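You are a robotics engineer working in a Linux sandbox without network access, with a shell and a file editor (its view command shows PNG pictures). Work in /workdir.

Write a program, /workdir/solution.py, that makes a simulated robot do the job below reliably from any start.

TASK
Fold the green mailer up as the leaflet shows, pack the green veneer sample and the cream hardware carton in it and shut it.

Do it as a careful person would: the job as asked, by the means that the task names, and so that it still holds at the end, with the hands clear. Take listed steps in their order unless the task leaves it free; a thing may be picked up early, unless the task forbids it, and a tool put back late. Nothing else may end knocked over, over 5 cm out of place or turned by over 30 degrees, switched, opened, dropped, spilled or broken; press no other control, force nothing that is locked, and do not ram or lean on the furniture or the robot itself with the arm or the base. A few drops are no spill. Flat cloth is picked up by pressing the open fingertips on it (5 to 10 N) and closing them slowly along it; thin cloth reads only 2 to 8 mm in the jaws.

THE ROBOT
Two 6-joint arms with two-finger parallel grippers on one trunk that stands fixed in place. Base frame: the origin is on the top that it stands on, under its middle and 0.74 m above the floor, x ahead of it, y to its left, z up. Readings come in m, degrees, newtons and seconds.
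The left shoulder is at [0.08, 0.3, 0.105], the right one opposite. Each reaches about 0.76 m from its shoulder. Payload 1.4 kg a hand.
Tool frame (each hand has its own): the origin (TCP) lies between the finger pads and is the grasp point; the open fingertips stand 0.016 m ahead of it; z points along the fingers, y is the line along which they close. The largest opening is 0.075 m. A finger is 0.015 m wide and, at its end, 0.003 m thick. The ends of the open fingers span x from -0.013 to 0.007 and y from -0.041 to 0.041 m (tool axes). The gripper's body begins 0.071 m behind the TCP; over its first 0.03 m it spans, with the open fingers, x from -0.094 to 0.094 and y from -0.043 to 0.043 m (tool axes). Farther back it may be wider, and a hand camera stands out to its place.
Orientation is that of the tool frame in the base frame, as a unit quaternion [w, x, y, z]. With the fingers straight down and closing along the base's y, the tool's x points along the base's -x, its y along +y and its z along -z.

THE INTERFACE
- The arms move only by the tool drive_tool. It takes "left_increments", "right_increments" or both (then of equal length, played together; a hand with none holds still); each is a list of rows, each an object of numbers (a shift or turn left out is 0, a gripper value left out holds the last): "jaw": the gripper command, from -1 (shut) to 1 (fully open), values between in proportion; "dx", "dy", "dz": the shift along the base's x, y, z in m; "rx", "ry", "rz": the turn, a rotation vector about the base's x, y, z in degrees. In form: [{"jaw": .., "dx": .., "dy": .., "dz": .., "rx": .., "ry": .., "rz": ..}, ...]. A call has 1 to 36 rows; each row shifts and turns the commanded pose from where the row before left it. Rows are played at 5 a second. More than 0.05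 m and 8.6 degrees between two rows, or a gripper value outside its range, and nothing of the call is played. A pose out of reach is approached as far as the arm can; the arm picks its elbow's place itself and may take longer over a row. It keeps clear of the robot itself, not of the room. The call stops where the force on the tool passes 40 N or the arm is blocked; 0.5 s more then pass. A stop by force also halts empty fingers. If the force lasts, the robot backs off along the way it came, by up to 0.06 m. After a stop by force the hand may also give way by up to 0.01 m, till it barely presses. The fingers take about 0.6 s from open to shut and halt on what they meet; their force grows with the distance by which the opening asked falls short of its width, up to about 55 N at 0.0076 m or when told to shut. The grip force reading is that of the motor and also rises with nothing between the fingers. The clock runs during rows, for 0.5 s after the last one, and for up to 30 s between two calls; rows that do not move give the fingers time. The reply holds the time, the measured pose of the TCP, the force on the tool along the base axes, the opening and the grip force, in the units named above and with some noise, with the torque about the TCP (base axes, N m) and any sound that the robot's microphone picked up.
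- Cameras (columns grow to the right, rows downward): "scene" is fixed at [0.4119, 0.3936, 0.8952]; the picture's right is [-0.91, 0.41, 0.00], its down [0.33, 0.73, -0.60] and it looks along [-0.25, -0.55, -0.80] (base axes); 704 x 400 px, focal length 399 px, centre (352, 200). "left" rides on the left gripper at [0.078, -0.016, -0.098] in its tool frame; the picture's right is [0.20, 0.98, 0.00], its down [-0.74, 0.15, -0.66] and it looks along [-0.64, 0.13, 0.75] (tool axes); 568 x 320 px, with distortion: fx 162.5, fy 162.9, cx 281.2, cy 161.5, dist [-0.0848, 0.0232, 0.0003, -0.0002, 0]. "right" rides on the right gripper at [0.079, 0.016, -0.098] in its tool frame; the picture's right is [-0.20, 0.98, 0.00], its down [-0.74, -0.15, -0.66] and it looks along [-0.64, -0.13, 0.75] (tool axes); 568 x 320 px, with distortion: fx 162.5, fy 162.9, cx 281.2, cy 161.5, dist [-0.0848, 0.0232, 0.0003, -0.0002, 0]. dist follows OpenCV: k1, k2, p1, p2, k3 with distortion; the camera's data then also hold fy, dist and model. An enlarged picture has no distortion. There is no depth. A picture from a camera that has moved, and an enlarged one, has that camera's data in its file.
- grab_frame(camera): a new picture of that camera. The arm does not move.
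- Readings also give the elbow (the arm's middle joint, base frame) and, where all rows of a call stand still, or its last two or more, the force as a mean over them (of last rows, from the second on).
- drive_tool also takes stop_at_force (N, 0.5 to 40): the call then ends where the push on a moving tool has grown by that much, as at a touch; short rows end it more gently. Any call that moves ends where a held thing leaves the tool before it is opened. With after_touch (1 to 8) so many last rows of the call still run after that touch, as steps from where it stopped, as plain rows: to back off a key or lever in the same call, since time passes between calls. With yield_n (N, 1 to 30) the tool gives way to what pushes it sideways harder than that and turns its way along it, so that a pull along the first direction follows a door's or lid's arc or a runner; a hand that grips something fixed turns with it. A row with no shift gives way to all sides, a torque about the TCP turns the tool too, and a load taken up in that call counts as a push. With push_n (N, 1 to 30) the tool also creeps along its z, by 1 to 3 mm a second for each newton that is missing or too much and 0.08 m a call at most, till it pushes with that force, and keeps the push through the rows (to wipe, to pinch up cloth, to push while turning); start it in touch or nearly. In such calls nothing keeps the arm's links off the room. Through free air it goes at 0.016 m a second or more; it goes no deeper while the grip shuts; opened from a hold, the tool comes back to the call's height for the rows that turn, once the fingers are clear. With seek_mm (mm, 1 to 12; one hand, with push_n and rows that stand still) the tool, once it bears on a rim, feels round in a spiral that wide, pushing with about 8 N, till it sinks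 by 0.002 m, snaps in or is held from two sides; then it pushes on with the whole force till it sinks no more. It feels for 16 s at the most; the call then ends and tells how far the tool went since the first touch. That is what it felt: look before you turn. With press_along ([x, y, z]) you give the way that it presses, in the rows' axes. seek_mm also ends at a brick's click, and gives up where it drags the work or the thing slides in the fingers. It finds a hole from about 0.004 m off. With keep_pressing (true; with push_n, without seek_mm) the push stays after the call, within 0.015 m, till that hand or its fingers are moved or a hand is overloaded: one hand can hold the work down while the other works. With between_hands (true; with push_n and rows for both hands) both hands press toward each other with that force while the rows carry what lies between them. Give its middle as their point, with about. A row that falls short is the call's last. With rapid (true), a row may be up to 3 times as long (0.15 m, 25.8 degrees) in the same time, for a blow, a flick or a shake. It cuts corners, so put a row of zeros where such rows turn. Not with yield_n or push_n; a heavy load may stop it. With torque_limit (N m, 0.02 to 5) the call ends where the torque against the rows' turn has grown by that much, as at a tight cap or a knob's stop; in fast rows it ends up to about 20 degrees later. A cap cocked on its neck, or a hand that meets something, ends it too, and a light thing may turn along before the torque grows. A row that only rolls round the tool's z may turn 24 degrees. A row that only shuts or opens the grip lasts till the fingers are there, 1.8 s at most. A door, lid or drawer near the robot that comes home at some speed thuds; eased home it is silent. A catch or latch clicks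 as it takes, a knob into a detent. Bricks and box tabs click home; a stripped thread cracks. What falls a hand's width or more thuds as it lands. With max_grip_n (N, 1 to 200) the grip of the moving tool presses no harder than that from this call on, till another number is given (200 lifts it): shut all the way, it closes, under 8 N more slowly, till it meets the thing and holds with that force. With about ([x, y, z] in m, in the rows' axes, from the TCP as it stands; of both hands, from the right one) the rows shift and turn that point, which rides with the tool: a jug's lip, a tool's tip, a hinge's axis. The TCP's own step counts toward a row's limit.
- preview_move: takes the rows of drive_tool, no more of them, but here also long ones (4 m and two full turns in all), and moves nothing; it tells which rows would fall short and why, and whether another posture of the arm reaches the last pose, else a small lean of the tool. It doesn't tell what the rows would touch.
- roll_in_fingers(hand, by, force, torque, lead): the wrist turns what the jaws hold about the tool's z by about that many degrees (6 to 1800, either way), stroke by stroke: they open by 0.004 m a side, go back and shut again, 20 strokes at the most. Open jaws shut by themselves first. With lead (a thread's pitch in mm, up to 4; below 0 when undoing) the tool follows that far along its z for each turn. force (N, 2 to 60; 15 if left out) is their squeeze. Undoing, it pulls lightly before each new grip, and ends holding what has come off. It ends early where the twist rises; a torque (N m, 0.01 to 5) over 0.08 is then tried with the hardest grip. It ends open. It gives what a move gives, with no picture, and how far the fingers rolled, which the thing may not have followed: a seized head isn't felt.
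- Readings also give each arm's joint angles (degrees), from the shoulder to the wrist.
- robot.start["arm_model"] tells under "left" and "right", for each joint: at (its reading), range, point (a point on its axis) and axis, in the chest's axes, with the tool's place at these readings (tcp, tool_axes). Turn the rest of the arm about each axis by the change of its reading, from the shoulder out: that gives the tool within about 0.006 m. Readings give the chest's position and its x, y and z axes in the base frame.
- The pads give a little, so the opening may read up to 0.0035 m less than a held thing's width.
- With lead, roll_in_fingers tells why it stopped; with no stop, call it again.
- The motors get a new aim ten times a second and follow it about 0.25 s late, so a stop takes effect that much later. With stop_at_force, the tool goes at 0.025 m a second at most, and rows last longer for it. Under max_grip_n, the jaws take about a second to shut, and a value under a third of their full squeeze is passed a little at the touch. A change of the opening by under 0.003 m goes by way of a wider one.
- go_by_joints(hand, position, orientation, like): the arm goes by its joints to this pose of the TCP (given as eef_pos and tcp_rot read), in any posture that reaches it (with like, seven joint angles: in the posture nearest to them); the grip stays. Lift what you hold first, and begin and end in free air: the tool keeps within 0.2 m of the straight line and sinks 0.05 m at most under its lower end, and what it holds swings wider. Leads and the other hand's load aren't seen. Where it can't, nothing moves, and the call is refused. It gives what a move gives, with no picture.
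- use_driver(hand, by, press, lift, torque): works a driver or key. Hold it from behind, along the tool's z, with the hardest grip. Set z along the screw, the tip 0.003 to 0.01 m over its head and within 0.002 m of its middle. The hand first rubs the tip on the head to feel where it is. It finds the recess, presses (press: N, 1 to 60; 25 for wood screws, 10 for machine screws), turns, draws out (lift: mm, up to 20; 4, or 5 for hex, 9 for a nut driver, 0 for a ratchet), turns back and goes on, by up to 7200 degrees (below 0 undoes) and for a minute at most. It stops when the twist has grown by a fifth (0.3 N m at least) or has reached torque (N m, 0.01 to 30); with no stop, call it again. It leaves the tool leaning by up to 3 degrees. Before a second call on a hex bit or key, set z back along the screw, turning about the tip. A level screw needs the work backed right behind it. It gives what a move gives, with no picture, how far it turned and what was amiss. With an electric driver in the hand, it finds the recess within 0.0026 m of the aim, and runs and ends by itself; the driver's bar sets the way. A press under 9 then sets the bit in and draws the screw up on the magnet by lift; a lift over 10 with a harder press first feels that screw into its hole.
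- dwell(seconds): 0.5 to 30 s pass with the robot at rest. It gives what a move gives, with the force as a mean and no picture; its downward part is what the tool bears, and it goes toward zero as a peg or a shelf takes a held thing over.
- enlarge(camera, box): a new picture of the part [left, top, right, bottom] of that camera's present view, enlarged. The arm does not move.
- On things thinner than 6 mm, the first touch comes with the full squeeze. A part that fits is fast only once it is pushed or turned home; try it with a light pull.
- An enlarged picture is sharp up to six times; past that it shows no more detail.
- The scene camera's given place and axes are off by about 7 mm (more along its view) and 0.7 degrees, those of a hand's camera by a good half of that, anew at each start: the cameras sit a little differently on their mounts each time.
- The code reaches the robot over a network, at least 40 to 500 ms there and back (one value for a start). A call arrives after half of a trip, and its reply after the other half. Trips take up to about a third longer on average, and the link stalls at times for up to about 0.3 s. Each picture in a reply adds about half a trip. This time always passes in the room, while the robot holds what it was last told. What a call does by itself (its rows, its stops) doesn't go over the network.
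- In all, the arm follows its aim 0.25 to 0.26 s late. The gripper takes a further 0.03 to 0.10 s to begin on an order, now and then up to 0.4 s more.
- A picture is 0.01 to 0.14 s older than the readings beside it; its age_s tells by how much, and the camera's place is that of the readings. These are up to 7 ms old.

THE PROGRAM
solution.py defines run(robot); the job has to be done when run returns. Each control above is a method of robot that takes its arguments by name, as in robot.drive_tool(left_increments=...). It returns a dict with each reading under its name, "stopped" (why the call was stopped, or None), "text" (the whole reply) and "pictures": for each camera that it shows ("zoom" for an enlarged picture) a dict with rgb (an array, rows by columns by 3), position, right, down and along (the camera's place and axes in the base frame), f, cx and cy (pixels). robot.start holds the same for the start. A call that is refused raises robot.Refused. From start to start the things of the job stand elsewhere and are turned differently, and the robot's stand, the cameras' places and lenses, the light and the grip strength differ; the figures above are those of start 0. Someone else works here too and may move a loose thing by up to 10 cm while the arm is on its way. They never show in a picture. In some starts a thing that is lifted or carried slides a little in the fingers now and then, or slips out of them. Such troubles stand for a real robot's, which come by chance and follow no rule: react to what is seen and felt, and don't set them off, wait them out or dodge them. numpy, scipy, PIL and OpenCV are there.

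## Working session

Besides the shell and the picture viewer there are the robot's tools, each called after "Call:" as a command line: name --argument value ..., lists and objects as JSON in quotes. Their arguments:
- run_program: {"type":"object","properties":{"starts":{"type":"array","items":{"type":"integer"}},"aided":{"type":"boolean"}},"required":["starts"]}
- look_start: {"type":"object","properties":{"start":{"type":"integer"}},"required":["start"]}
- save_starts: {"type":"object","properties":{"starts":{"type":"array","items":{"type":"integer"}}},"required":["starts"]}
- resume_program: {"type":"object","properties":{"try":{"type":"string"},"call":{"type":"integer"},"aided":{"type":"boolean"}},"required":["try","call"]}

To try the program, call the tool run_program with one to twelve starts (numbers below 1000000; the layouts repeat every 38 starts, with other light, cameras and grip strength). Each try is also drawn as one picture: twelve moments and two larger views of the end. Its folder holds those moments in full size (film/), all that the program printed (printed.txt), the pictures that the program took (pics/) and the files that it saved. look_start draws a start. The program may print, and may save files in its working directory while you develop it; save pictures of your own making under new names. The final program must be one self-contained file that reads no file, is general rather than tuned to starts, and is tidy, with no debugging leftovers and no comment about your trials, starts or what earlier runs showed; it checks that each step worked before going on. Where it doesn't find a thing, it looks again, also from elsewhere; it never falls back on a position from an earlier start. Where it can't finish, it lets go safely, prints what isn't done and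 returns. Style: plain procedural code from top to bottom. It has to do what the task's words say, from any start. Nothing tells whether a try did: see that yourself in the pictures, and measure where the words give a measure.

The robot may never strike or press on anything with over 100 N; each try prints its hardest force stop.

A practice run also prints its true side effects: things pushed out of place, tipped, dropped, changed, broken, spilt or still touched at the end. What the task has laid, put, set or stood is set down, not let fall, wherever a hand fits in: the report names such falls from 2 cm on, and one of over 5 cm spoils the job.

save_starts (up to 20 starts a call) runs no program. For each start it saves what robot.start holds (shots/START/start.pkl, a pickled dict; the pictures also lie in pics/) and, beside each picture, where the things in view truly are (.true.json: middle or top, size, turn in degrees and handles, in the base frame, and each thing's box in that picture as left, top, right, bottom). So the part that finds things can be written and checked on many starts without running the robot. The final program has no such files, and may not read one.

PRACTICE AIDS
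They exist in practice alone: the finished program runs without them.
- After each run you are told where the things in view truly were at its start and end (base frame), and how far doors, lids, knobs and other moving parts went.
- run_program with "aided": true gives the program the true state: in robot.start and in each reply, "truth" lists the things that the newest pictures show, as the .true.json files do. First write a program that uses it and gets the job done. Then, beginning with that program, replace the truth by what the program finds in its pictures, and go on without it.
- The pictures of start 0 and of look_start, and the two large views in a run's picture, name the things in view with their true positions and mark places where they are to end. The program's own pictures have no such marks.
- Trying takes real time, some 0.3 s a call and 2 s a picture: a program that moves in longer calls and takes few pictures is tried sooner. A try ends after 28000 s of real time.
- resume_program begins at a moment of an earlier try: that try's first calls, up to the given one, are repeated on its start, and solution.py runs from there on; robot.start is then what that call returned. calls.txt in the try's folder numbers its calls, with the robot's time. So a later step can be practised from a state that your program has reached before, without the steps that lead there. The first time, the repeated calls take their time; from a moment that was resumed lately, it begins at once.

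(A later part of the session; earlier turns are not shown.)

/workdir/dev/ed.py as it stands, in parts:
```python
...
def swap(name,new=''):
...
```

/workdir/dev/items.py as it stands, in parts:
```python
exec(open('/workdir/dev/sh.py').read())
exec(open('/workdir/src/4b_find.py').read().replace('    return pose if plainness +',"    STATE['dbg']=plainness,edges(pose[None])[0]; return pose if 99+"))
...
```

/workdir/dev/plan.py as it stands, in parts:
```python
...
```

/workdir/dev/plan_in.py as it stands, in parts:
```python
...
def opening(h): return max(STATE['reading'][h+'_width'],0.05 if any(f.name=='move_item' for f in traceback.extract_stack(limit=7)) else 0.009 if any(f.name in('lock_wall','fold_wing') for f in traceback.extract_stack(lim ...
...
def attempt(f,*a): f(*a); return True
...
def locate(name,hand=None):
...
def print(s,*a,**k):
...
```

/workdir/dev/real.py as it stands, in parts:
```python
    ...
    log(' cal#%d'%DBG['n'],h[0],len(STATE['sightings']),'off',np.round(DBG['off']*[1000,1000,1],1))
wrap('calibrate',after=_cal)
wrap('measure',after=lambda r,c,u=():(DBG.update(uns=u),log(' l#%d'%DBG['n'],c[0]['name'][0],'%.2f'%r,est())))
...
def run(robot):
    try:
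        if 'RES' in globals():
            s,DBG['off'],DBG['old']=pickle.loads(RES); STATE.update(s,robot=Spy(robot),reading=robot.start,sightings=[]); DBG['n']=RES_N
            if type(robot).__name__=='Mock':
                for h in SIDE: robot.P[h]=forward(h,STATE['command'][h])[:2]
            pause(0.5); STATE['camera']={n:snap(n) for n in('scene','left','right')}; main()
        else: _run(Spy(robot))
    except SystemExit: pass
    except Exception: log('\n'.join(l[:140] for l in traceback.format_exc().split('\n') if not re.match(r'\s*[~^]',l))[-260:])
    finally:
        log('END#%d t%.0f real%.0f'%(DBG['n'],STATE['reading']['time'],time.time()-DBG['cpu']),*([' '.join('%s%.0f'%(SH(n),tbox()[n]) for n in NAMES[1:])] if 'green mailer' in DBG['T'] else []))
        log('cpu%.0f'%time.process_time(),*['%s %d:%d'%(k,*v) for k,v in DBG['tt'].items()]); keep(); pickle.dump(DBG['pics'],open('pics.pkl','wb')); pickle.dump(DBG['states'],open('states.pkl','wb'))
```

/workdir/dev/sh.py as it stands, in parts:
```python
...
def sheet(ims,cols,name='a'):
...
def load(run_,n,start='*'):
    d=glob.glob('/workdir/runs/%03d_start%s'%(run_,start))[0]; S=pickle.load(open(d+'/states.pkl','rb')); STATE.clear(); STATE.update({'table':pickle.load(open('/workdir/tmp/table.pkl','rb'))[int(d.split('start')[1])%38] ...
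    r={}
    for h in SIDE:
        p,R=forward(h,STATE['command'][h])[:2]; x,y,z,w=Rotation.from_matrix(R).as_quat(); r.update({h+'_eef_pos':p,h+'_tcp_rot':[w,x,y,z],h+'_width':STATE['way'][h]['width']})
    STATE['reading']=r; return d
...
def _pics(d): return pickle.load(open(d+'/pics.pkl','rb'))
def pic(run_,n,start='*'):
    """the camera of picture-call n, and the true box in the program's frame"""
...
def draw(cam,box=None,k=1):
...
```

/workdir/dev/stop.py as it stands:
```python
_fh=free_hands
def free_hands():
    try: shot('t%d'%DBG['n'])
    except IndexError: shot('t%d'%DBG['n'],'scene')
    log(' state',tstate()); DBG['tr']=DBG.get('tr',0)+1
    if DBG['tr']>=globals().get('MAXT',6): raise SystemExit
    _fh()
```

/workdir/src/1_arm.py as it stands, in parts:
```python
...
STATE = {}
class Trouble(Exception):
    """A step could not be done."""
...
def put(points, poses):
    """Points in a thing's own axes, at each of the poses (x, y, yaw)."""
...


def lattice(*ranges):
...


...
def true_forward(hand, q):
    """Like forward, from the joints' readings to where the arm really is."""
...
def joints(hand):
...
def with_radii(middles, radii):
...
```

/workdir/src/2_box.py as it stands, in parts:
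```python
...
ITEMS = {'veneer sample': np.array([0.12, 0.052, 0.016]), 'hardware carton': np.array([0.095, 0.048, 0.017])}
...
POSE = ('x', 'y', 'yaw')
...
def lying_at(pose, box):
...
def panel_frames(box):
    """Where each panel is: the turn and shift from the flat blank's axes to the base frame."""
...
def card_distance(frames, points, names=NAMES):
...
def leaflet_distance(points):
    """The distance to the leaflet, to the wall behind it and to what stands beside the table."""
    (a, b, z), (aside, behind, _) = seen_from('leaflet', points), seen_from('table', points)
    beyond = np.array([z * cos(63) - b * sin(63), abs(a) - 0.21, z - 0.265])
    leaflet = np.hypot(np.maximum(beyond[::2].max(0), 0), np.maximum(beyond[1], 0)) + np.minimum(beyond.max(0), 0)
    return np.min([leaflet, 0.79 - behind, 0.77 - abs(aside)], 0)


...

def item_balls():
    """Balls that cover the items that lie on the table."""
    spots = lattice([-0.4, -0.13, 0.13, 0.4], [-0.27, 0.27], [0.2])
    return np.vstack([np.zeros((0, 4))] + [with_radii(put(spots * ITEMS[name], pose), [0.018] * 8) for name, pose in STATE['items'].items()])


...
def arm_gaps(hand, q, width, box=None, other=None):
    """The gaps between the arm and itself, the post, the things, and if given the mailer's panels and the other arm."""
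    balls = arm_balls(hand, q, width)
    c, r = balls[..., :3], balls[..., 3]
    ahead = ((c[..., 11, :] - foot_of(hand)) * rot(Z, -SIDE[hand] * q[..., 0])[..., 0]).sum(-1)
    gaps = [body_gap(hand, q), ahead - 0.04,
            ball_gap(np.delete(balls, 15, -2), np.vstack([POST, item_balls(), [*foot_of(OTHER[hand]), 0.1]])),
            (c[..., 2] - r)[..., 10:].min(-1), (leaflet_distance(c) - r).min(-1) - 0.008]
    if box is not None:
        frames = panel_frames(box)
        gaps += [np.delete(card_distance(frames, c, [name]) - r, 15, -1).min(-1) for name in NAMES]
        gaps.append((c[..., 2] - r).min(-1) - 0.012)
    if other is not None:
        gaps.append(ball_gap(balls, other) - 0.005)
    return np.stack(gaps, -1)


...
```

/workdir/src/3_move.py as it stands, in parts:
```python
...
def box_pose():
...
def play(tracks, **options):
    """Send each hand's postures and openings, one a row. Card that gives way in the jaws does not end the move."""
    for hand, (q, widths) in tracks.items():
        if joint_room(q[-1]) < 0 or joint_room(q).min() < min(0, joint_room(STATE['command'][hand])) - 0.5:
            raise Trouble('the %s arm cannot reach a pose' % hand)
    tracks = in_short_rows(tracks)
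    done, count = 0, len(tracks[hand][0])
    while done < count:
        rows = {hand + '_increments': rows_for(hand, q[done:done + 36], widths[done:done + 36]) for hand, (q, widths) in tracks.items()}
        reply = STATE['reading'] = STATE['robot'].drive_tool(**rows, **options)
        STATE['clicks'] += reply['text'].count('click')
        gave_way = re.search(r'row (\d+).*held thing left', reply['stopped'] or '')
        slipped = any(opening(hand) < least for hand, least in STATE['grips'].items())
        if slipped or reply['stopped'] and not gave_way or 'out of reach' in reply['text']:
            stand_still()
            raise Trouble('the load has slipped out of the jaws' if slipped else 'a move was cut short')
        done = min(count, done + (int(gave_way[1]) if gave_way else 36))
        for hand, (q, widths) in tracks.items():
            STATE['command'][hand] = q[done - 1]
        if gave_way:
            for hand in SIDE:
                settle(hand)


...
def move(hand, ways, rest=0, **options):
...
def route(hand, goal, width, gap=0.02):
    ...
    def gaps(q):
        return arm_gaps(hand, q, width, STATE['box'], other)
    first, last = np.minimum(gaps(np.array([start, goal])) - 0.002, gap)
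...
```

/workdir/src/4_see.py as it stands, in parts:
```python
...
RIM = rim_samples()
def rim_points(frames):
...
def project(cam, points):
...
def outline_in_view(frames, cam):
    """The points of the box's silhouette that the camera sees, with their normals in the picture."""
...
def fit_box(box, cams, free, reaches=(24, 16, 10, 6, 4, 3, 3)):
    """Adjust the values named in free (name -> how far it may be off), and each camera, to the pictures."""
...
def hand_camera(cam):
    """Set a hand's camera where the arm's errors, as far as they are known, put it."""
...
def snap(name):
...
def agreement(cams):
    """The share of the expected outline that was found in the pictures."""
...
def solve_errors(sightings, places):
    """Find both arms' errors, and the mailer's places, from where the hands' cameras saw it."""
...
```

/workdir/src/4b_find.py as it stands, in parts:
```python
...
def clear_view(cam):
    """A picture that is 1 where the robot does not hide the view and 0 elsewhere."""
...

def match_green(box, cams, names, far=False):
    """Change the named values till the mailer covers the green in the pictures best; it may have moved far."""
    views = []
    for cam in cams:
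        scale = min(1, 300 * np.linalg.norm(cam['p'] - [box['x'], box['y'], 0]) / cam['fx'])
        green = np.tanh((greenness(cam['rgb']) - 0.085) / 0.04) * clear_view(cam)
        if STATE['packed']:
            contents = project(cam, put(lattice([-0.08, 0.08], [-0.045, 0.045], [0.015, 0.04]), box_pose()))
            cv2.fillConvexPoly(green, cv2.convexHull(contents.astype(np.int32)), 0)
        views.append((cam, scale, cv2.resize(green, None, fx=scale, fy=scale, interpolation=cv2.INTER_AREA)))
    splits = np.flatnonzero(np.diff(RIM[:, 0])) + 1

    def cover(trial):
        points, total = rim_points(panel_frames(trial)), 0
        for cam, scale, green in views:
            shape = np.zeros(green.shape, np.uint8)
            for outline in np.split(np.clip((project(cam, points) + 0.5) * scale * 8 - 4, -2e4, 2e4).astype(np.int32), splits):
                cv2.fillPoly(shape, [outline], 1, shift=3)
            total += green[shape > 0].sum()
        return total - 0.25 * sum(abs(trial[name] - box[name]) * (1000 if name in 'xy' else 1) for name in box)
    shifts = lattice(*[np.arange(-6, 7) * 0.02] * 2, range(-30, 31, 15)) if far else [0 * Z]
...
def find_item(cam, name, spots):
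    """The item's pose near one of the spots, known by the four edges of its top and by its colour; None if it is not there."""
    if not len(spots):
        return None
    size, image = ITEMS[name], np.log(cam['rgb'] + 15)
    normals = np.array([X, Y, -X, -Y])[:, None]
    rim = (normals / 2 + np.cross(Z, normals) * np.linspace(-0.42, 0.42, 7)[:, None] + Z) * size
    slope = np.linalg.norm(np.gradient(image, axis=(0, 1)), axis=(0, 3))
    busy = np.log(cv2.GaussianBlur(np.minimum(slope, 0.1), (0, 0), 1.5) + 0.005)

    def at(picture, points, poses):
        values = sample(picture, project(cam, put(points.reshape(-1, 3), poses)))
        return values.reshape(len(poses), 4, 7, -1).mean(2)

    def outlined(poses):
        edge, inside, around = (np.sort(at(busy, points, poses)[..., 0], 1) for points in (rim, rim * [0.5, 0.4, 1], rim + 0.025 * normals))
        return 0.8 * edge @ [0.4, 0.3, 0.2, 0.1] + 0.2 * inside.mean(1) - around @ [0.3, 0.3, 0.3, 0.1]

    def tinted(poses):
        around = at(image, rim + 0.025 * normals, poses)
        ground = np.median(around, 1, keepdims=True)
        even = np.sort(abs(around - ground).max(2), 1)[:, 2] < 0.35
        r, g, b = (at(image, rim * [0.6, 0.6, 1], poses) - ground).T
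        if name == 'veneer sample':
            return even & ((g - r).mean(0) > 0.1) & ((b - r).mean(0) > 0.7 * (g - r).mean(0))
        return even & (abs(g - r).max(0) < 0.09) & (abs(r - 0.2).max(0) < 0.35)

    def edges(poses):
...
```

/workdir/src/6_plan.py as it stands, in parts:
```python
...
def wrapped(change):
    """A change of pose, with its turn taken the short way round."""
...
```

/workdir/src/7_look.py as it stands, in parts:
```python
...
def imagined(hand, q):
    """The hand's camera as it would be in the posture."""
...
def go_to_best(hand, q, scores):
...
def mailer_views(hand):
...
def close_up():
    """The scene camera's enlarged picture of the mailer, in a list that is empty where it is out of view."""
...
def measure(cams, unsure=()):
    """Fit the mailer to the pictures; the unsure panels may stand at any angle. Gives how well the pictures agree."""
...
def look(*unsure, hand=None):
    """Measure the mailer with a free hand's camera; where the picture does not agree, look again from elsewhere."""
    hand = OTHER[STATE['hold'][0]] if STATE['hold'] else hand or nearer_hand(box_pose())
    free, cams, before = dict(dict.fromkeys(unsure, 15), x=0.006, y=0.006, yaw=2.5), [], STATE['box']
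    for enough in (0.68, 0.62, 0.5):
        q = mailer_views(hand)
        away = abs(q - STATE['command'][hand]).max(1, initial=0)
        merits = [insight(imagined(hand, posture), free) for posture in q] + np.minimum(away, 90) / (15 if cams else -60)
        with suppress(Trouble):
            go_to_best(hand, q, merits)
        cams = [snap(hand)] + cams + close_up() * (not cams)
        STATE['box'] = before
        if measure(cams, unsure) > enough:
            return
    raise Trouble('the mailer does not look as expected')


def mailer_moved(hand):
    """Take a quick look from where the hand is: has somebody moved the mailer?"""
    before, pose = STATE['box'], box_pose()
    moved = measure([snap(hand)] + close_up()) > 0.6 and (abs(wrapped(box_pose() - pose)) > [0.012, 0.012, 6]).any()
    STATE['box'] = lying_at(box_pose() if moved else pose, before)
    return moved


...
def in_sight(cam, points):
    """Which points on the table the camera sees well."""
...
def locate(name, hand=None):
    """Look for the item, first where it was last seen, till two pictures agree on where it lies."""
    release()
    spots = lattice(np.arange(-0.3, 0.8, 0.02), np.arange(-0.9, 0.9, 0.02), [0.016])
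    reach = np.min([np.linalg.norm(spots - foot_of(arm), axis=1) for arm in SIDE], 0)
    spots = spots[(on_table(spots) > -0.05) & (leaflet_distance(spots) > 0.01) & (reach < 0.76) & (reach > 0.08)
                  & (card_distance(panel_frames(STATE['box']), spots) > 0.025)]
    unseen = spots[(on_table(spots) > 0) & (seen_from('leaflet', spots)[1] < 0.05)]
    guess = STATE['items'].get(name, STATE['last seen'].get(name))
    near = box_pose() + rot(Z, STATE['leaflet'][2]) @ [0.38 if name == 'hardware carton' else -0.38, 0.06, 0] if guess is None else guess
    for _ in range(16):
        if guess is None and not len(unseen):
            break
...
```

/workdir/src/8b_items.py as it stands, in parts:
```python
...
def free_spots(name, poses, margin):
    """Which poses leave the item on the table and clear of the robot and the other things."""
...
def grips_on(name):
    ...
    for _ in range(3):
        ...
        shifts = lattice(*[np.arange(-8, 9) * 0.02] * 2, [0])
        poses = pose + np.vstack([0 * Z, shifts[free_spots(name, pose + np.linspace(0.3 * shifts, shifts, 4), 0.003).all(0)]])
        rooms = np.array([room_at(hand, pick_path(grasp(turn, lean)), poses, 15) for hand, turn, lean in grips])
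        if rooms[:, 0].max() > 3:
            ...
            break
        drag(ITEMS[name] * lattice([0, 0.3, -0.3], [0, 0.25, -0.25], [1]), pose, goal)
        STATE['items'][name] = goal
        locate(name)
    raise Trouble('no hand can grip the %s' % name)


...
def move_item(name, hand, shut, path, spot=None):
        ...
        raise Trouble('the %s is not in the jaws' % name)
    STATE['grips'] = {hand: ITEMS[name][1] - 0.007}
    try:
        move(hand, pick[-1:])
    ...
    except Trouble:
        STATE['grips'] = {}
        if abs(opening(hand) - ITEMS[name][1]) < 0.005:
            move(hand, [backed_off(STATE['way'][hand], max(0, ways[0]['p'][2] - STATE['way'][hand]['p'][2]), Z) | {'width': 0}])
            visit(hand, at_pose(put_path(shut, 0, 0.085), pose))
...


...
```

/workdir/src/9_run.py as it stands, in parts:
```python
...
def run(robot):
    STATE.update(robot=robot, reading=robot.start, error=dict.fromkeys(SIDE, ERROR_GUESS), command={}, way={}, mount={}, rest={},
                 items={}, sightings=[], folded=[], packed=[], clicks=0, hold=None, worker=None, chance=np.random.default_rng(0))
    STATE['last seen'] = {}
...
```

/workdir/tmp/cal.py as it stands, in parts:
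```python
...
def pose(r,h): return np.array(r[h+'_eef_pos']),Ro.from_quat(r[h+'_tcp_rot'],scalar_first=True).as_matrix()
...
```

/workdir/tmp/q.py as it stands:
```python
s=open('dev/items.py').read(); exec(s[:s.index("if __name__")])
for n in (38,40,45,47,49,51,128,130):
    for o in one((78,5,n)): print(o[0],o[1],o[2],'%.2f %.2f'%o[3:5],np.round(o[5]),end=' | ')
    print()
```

```bash
cd /workdir && ./ed <<'E'
sub('2',"0.79 - behind","0.745 - behind",
"""        frames = panel_frames(box)
        gaps += [np.delete""","""        frames = panel_frames(box)
        if hand in STATE['load']:
            p, R = true_forward(hand, q)[:2]
            balls = np.concatenate([balls, with_radii(p[..., None, :] + STATE['load'][hand] @ np.swapaxes(R, -1, -2), [0.022] * 8)], -2)
            c, r = balls[..., :3], balls[..., 3]
        gaps += [np.delete""",
'''def item_balls():
    """Balls that cover the items that lie on the table."""
    spots = lattice([-0.4, -0.13, 0.13, 0.4], [-0.27, 0.27], [0.2])
    return np.vstack([np.zeros((0, 4))] + [with_radii(put(spots * ITEMS[name], pose)''','''def item_points(name):
    return lattice([-0.4, -0.13, 0.13, 0.4], [-0.27, 0.27], [0.2]) * ITEMS[name]


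def item_balls():
    """Balls that cover the items that lie on the table."""
    return np.vstack([np.zeros((0, 4))] + [with_radii(put(item_points(name), pose)''')
sub('3',"return arm_gaps(hand, q, width, STATE['box'], other)","return arm_gaps(hand, q, opening(hand) if hand in STATE['load'] else width, STATE['box'], other)",
"""        gave_way = re.search(r'row (\\d+).*held thing left', reply['stopped'] or '')
""","""        unloaded = max(np.linalg.norm(reply[hand + '_contact_force']) for hand in tracks) < 10 and 'something' not in reply['text']
        gave_way = re.search(r'row (\\d+).*(held thing left%s)' % ('|blocked' * bool(unloaded)), reply['stopped'] or '')
""","Card that gives way in the jaws does not end the move.","The move goes on if card gives way in the jaws or a free arm only lags.")
sub('8b',"""    STATE['grips'] = {hand: ITEMS[name][1] - 0.007}
""","""    STATE.update(grips={hand: ITEMS[name][1] - 0.007}, load={hand: (item_points(name) - shut['p']) @ shut['R']})
""","""        raise
    STATE['grips'] = {}
""","""        raise
    finally:
        STATE.update(grips={}, load={})
""","""        poses = pose + np.vstack([0 * Z, shifts[free_spots(name, pose + np.linspace(0.3 * shifts, shifts, 4), 0.003).all(0)]])
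""","""        free = free_spots(name, pose + np.linspace(0.3 * shifts, shifts, 4), 0.003).all(0) & free_spots(name, pose + shifts, 0.022)
        poses = pose + np.vstack([0 * Z, shifts[free]])
""","""        STATE['items'][name] = goal
        locate(name)""","""        STATE['last seen'][name] = goal
        locate(name)""")
sub('9',"items={}, sightings","items={}, load={}, sightings")
sub('7',"""        STATE['box'] = before
        if measure(cams, unsure) > enough:
            return
""","""        STATE['box'] = before
        share = measure(cams, unsure)
        if share > enough:
            return
        if share < 0.4:
            STATE['box'] = before
""","""    moved = measure([snap(hand)] + close_up()) > 0.6 and (abs(wrapped(box_pose() - pose)) > [0.012, 0.012, 6]).any()
    STATE['box'] = lying_at(box_pose() if moved else pose, before)
""","""    share = measure([snap(hand)] + close_up())
    moved = share > 0.5 and (abs(wrapped(box_pose() - pose)) > [0.012, 0.012, 6]).any()
    STATE['box'] = lying_at(box_pose() if moved else pose, before)
    if share < 0.3:
        raise Trouble('the mailer is not where it was')
""","""                  & (card_distance(panel_frames(STATE['box']), spots) > 0.025)]
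""","""                  & (card_distance(panel_frames(STATE['box']), spots) > 0.015)]
    for other in set(STATE['items']) - {name}:
        spots = spots[np.linalg.norm(spots[:, :2] - STATE['items'][other][:2], axis=1) > 0.06]
""")
swap('calibrate','''def fit_sighting(cam):
    """The mailer, the camera and its doubt, fitted to a picture from a wrist that may be several degrees off; or None."""
    for pitch, lean in ((0, 0), (6, 0), (-6, 0), (0, 5), (0, -5), (6, 5), (6, -5), (-6, 5), (-6, -5)):
        trial = hand_camera(dict(cam, q=cam['q'] + [0, 0, 0, pitch, lean, 0], sigma=[0.01] * 3 + [4] * 3))
        box = match_green(STATE['box'], [trial], POSE)
        box, (fitted,), doubt = fit_box(box, [trial], dict(front=4 if box['front'] > 3 else 0.1, back=0.1))
        if agreement([fitted]) > 0.6:
            return box, fitted, doubt[2:, 2:]
    return None


def calibrate(hand, count):
    """Look at the mailer from several postures, to find it and the arm's errors."""
    enough = len(STATE['sightings']) + count
    for _ in range(count + 4):
        used = [cam['q'] for cam, *_ in STATE['sightings'] if cam['name'] == hand]
        q = mailer_views(hand)
        sight = np.array([len(outline_in_view(panel_frames(STATE['box']), imagined(hand, posture))[0]) for posture in q])
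        novelty = np.min([np.linalg.norm((q - old) * [1, 1, 1, 1, 1, 0.5], axis=1) for old in used + [joints(hand)]], 0)
        go_to_best(hand, q, sight * novelty ** bool(used))
        cam = snap(hand)
        sighting = fit_sighting(cam)
        if sighting:
            box, fitted, doubt = sighting
            R, t = panel_frames(box)['base']
            STATE['sightings'].append((cam, len(STATE['places']) - 1, (fitted['p'] - t) @ R, R.T @ fitted['R'], doubt))
            STATE['places'] = list(solve_errors(STATE['sightings'], STATE['places']))
            STATE['box'] = lying_at(STATE['places'][-1], box)
        if len(STATE['sightings']) == enough:
            return
    raise Trouble('the %s hand does not see the mailer well' % hand)
''')
sub('4b',"""    def outlined(poses):
        edge, inside, around = (np.sort(at(busy, points, poses)[..., 0], 1) for points in (rim, rim * [0.5, 0.4, 1], rim + 0.025 * normals))
""","""    def beside(picture, poses):
        seen, values = (at(layer, rim + 0.025 * normals, poses) for layer in (bare, (picture.T * bare.T).T))
        return values + (1 - seen) * values.sum(1, keepdims=True) / np.maximum(seen.sum(1, keepdims=True), 1.2)

    def outlined(poses):
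        edge, inside, around = np.sort([at(busy, rim, poses), at(busy, rim * [0.5, 0.4, 1], poses), beside(busy, poses)], 2)[..., 0]
""","around = at(image, rim + 0.025 * normals, poses)","around = beside(image, poses)",
"""1.5) + 0.005)
""","""1.5) + 0.005)
    bare = cv2.erode(clear_view(cam) * (1 - silhouette(cam, STATE['box'])), np.ones((5, 5)))
""","""def match_green(""",'''def silhouette(cam, box, scale=1):
    """A picture, at that scale, that is 1 where the mailer is."""
    shape = np.zeros(np.rint(np.multiply(cam['rgb'].shape[:2], scale)).astype(int), np.uint8)
    corners = np.clip((project(cam, rim_points(panel_frames(box))) + 0.5) * scale * 8 - 4, -2e4, 2e4).astype(np.int32)
    for outline in np.split(corners, np.flatnonzero(np.diff(RIM[:, 0])) + 1):
        cv2.fillPoly(shape, [outline], 1, shift=3)
    return shape


def match_green(''',"""    splits = np.flatnonzero(np.diff(RIM[:, 0])) + 1
""","","""        points, total = rim_points(panel_frames(trial)), 0
        for cam, scale, green in views:
            shape = np.zeros(green.shape, np.uint8)
            for outline in np.split(np.clip((project(cam, points) + 0.5) * scale * 8 - 4, -2e4, 2e4).astype(np.int32), splits):
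                cv2.fillPoly(shape, [outline], 1, shift=3)
            total += green[shape > 0].sum()
""","""        total = sum(green[silhouette(cam, trial, scale) > 0].sum() for cam, scale, green in views)
""")
sub('dev/sh.py',"STATE.update({'table':","STATE.update({'load':{},'table':")
E
cat > tmp/q2.py <<'E'
exec(open('dev/sh.py').read())
for n in (8,10,12):
    cam,tb=pic(78,n,16); t=time.time(); r=fit_sighting(cam); print(n,r and '%.2f'%agreement([r[1]]),'%.1fs'%(time.time()-t))
E
python3 tmp/q2.py; python3 tmp/q.py | cut -d'|' -f2; time python3 dev/items.py 78 s
```

```text
8 0.86 0.2s
10 0.94 0.2s
12 0.94 0.2s
 h 78:5:38 4 1.26 -1.31 [ 0. -1. -1.] 
 h 78:5:40 4 1.30 -1.59 [ 1. -1.  0.] 
 h 78:5:45 4 1.32 -0.93 [0. 1. 3.] 
 h 78:5:47 1 1.12 -1.93 [-49. -10.  -5.] 
 h 78:5:49 3 0.96 -2.54 [-13.  -6.  42.] 
 h 78:5:51 0 0.73 -2.51 [ 265. -157.   25.] 
 h 78:5:128 0 1.09 -2.25 [ 151. -503.   40.] 
 h 78:5:130 0 1.30 -1.77 [ 158. -542.  -77.] 
v found 25 plain [1.296 1.651 1.833] edge [-1.793 -1.505 -0.927] rms [3.269 3.589 1.72 ]
  missed [('78:4:328', 1.38, -1.92, 99), ('78:4:348', 1.49, -1.62, 105), ('78:4:368', 0.5, -1.7, 66), ('78:16:40', 1.59, -0.89, 22), ('78:16:42', 1.7, -0.9, 25), ('78:1:31', 1.45, -1.44, 7), ('78:23:31', 1.3, -1.79, 28), ('78:5:63', 1.31, -1.89, 72), ('s37l', 1.7, -2.83, 23)]
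  false 163 [(1.93, -2.3, '78:5:57'), (1.47, -2.55, '78:9:34'), (1.41, -2.08, '78:9:108'), (1.39, -1.73, '78:4:180'), (1.39, -2.14, '78:1:47'), (1.34, -2.02, '78:5:114'), (1.34, -2.31, '78:5:53'), (1.33, -2.39, '78:5:87')]
h found 23 plain [0.881 1.076 1.325] edge [-1.855 -1.723 -1.287] rms [1.75  1.57  1.424]
  missed [('78:4:348', 0.69, -2.72, 217), ('78:4:368', 0.68, -2.72, 119), ('78:1:35', 0.94, -2.13, 11), ('78:1:37', 0.69, -2.45, 61), ('78:1:39', 0.79, -2.54, 113), ('78:23:39', 1.2, -2.61, 280), ('78:5:36', 0.78, -2.59, 289), ('78:5:49', 0.96, -2.54, 41), ('78:5:81', 1.09, -2.67, 297), ('78:5:83', 1.1, -2.56, 76), ('78:5:87', 0.87, -3.02, 456), ('78:5:116', 1.07, -1.98, 14)]
  false 159 [(1.45, -3.24, '78:23:128'), (1.37, -2.57, '78:23:352'), (1.37, -3.05, '78:23:228'), (1.3, -1.77, '78:5:130'), (1.27, -2.47, '78:23:376'), (1.26, -3.12, '78:5:95'), (1.25, -3.19, '78:1:80'), (1.24, -3.06, '78:9:168')]
real	1m2.314s
user	1m55.648s
sys	0m4.274s
```

```bash
cd /workdir && cat > tmp/q.py <<'E'
exec(open('dev/sh.py').read())
ims=[]
for st,n in ((1,35),(1,37),(1,39),(23,39),(5,36),(5,49),(5,81),(5,83)):
    cam,_=pic(78,n,st); p=[p for p in _pics('/workdir/runs/078_start%d'%st) if p[0]==n][0]; t=p[4]['cream hardware carton']; uv=project(cam,np.array([t['centre']]))[0].astype(int); x,y=np.clip(uv,[70,55],[498,265]); ims.append(cv2.resize(draw(cam)[y-55:y+55,x-70:x+70],None,fx=2,fy=2))
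sheet(ims,4)
E
python3 tmp/q.py && echo ok
```

```text
ok
```

View /workdir/tmp/a.png

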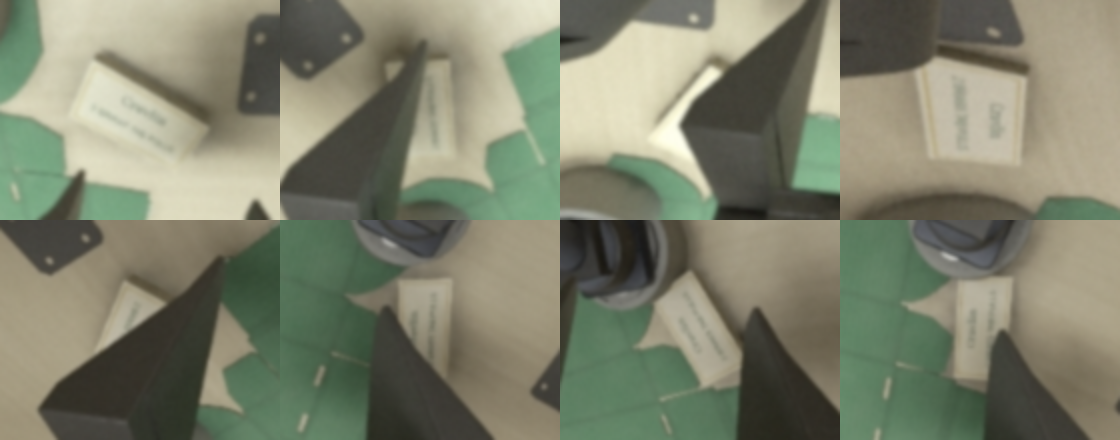

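```bash
cd /workdir && ./ed <<'E'
sub('7',"""        wanted = unseen if guess is None else put(lattice(np.linspace(-0.09, 0.09, 7), np.linspace(-0.06, 0.06, 5), [0.016]), guess)
        unseen = unseen[np.linalg.norm(unseen - target, axis=1) > 0.05]
        try:
            go_to_best(eye, q, [in_sight(imagined(eye, posture), wanted).sum() for posture in q])
""","""        if guess is None:
            wanted = unseen[np.argsort(np.linalg.norm(unseen - target, axis=1))[:300:2]]
            unseen = unseen[np.linalg.norm(unseen - target, axis=1) > 0.03]
        else:
            wanted = put(lattice(np.linspace(-0.06, 0.06, 7), np.linspace(-0.03, 0.03, 5), [0.016]), guess)
        try:
            go_to_best(eye, q, [well_in_sight(imagined(eye, posture), wanted).sum() for posture in q])
""","unseen = unseen[~in_sight(cam, unseen)]","unseen = unseen[~well_in_sight(cam, unseen)]","for _ in range(16):","for _ in range(20):",
"def locate(",'''def well_in_sight(cam, points):
    """Which points the camera sees along with what lies round them."""
    around = points[:, None] + 0.035 * np.array([0 * X, X, Y, -X, -Y])
    return in_sight(cam, around.reshape(-1, 3)).reshape(-1, 5).all(1)


def locate(''')
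sub('4b',"edges(pose[None])[0] > -1.1 else","edges(pose[None])[0] > (-0.6 if name == 'veneer sample' else -1.15) else")
sub('9',"""        locate(name)
    items""","""        attempt(locate, name)
    items""")
E
timeout 570 python3 dev/plan.py $(cat tmp/A) 2>&1 | cut -c1-170 | tail -30; cat tmp/A
```

```text
0 OK L52 drag3(2,0); 1 OK L51 drag3(2,0); 2 OK L46 drag3(0,-4); 4 OK L48 drag3(6,-8); 8 FAIL no hand can grip the hardware carton <genexpr>:63>attempt:31>put_aside:103>gr
0 1 2 4 5 8 9 10 13 16 17 18 19 20 21 22 23 24 26 28 29 30 31 32 33 34 35 36
```

```bash
cd /workdir && ./ed <<'E'
sub('8b',"""        free = free_spots(name, pose + np.linspace(0.3 * shifts, shifts, 4), 0.003).all(0) & free_spots(name, pose + shifts, 0.022)
        poses = pose + np.vstack([0 * Z, shifts[free]])
""","""        poses = pose + np.vstack([0 * Z, shifts[free_spots(name, pose + np.linspace(0.3 * shifts, shifts, 4), 0.003).all(0)]])
""","""        goal = poses[(rooms.max(0) - 80 * np.linalg.norm(poses - pose, axis=1)).argmax()]
""","""        merits = rooms.max(0) * (1 + free_spots(name, poses, 0.022)) - 80 * np.linalg.norm(poses - pose, axis=1)
        goal = poses[merits.argmax()]
""")
E
cat dev/plan.py | tail -22; nproc; time python3 dev/plan.py 5 8 | cut -c1-300
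```

```text
"""planning-only dry run: python3 dev/plan.py starts..."""
import os; os.environ["OMP_NUM_THREADS"]=os.environ["OPENBLAS_NUM_THREADS"]="1"
import sys,glob,time,traceback,pickle
sys.path.insert(0,'/workdir/dev'); from mock import Mock
def dry(n):
    g={}
    for f in sorted(glob.glob('/workdir/src/*.py')): exec(compile(open(f).read(),f,'exec'),g)
    exec(compile(open('/workdir/dev/plan_in.py').read(),'/workdir/dev/plan_in.py','exec'),g); m=Mock(n); g['N']=n; t=time.time()
    try: g['run'](m); e='OK'
    except Exception as x: e='FAIL '+str(x)[:50]+' '+'>'.join('%s:%d'%(f.name,f.lineno) for f in traceback.extract_tb(x.__traceback__)[5:])
    print(n,e,'L%d'%g['L'][0],*g['OUT'],flush=True,end='; ')
if __name__=='__main__':
    from multiprocessing import Pool
    Pool(2).map(dry,[int(a) for a in sys.argv[1:]],1)
2
8 FAIL no hand can grip the hardware carton <genexpr>:63>attempt:31>put_aside:103>grips_on:47 L0 drag17(2,-4) drag17(2,-4) drag17(2,-4); 5 FAIL no hand can grip the hardware carton <genexpr>:63>attempt:31>put_aside:103>grips_on:47 L0 drag17(-8,4) drag17(-8,4) drag17(-8,4); 
real	0m18.580s
user	0m24.164s
sys	0m0.316s
```

```bash
cd /workdir && cat dev/plan_in.py
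```

```text
import json,pickle,traceback,os
OUT=[]; L=[0]; V=int(os.environ.get('V',1))
def truth():
    return {t['name']:t for c in ('left','right','scene') for t in json.load(open(f'/workdir/shots/{N}/pics/000_{c}.true.json'))['things']}
def find_mailer():
    T=truth(); m=T['green mailer']; t=T.get('leaflet')
    STATE['camera']={k:view_of(k,p) for k,p in STATE['robot'].start['pictures'].items()}
    STATE.update(box=lying_at([*m['centre'][:2],m['yaw']],FLAT),places=[],leaflet=np.r_[t['centre'][:2]-0.0965*rot(Z,t['yaw'])[:2,1],t['yaw']] if t else pickle.load(open('/workdir/tmp/leaf.pkl','rb'))[N])
    STATE['table']=pickle.load(open('/workdir/tmp/table.pkl','rb'))[N]
    for h in SIDE: choose_rest(h); rest(h)
    for h in SIDE: calibrate(h,1); rest(h)
def calibrate(hand,n):
    q=mailer_views(hand); go_to_best(hand,q,np.zeros(len(q)))
def look(*u,hand=None):
    hand=OTHER[STATE['hold'][0]] if STATE['hold'] else hand or nearer_hand(box_pose()); L[0]+=1
    q=mailer_views(hand); go_to_best(hand,q,-abs(q-STATE['command'][hand]).max(1,initial=0))
def opening(h): return max(STATE['reading'][h+'_width'],0.05 if any(f.name=='move_item' for f in traceback.extract_stack(limit=7)) else 0.009 if any(f.name in('lock_wall','fold_wing') for f in traceback.extract_stack(limit=2)) else 0.002)
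_bp=best_place
def best_place(j,h,**k):
    r=_bp(j,h,**k); f=[f.name for f in traceback.extract_stack() if f.name not in('arrange','best_place')][-1].split('_')[-2:]
    f=f[0] if f[-1]=='wall' else f[-1]
    if V>1 or r[3]<8: OUT.append('%s:%s%.0f(%.0f,%.0f,%.0f)%d'%(f[:4],r[0][0][0],r[3],*wrapped(r[2])*[100,100,1],r[1][2]*(-1 if r[1][1]==r[0][1] else 1)))
    return r
def fold(action,name,least=None,tries=4):
    for _ in range(tries):
        action(name); look(hand=STATE['worker'])
        if not least and name not in STATE['folded']: STATE['folded'].append(name)
        if STATE['box'][name]>=(least or 0): return
    raise Trouble('loop '+name)
def lies_in_mailer(*a): return True
def attempt(f,*a): f(*a); return True
_dj=do_job
def do_job():
    try: _dj()
    except Trouble as e: pickle.dump({k:v for k,v in STATE.items() if k!='robot'},open('/workdir/tmp/fail%d.pkl'%N,'wb')); raise RuntimeError(str(e)).with_traceback(e.__traceback__)
_drag=drag
def drag(s,a,g): OUT.append('drag%d(%.0f,%.0f)'%(1000*s[0][2],*100*(g-a)[:2])); _drag(s,a,g)
def locate(name,hand=None):
    t=truth()[{'v':'green ','h':'cream '}[name[0]]+name]; p=STATE['items'].setdefault(name,np.r_[t['centre'][:2],t['yaw']]); hand=hand or nearer_hand(p); release(); q=viewpoints(hand,p*[1,1,0],.33,55); go_to_best(hand,q,-abs(q-STATE['command'][hand]).max(1,initial=0))
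_mi=move_item
_pr=print
def print(s,*a,**k):
    if s!='The mailer is folded, packed and shut.': _pr(s,*a,**k)
def lag(h): return 0
def mailer_moved(h): return False
def lock_wall(name,hand,ways): move(hand,ways); move(hand,on_box(mirrored(latch_path(),side_of(name)))); expect(side_of(name), outer=90, top=82, inner=98, front_ear=90, back_ear=90); visit(hand, on_box(mirrored(seat_path(), side_of(name))))
def move_item(n,h,s,w,spot=None):
    if V>1: OUT.append('%s:%s(%.0f,%.0f)>(%.0f,%.0f)l%d'%(n[0],h[0],*100*STATE['items'][n][:2],*100*w[0]['p'][:2],-np.degrees(np.arcsin(s['R'][2,0]))))
    _mi(n,h,s,w,spot)
```

```bash
cd /workdir && sed -i "s/p=STATE\['items'\].setdefault(name,np.r_\[t\['centre'\]\[:2\],t\['yaw'\]\])/p=STATE['items'].setdefault(name,STATE['last seen'].get(name,np.r_[t['centre'][:2],t['yaw']]))/" dev/plan_in.py && time timeout 560 python3 dev/plan.py 5 8 9 10 13 16 17 18 19 20 21 22 23 24 | cut -c1-1500
```

```text
8 OK L50 drag17(2,-4) drag3(6,14); 5 OK L52 drag17(-8,4); 9 OK L46; 10 OK L48 firs:l7(27,-1,-102)125 firs:l7(27,-1,-102)125; 16 OK L48 drag17(6,-4); 13 OK L52 drag3(4,10); 17 OK L44; 18 OK L53 drag17(-6,2) drag3(2,2); 19 OK L51 drag16(0,4) drag3(2,-4); 20 OK L52 drag17(10,-2); 21 OK L46 drag3(2,-6); 22 OK L53 drag3(0,14) firs:r6(26,-10,-90)125 firs:r6(26,-10,-90)125; 23 OK L49 drag17(6,-2) drag16(-4,0); 24 OK L51 drag17(-4,0) drag3(0,2); 
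real	4m28.293s
user	8m10.300s
sys	0m16.338s
```

```bash
cd /workdir && echo 'MAXT=5' > tmp/x.py && ./mk dev/real.py dev/stop.py tmp/x.py && rm -rf tmp/src_083 && cp -r src tmp/src_083 && (nohup python3 dev/plan.py 26 28 29 30 31 32 33 34 35 36 > tmp/dry.txt 2>&1 &)
```

```text
(no output)
```

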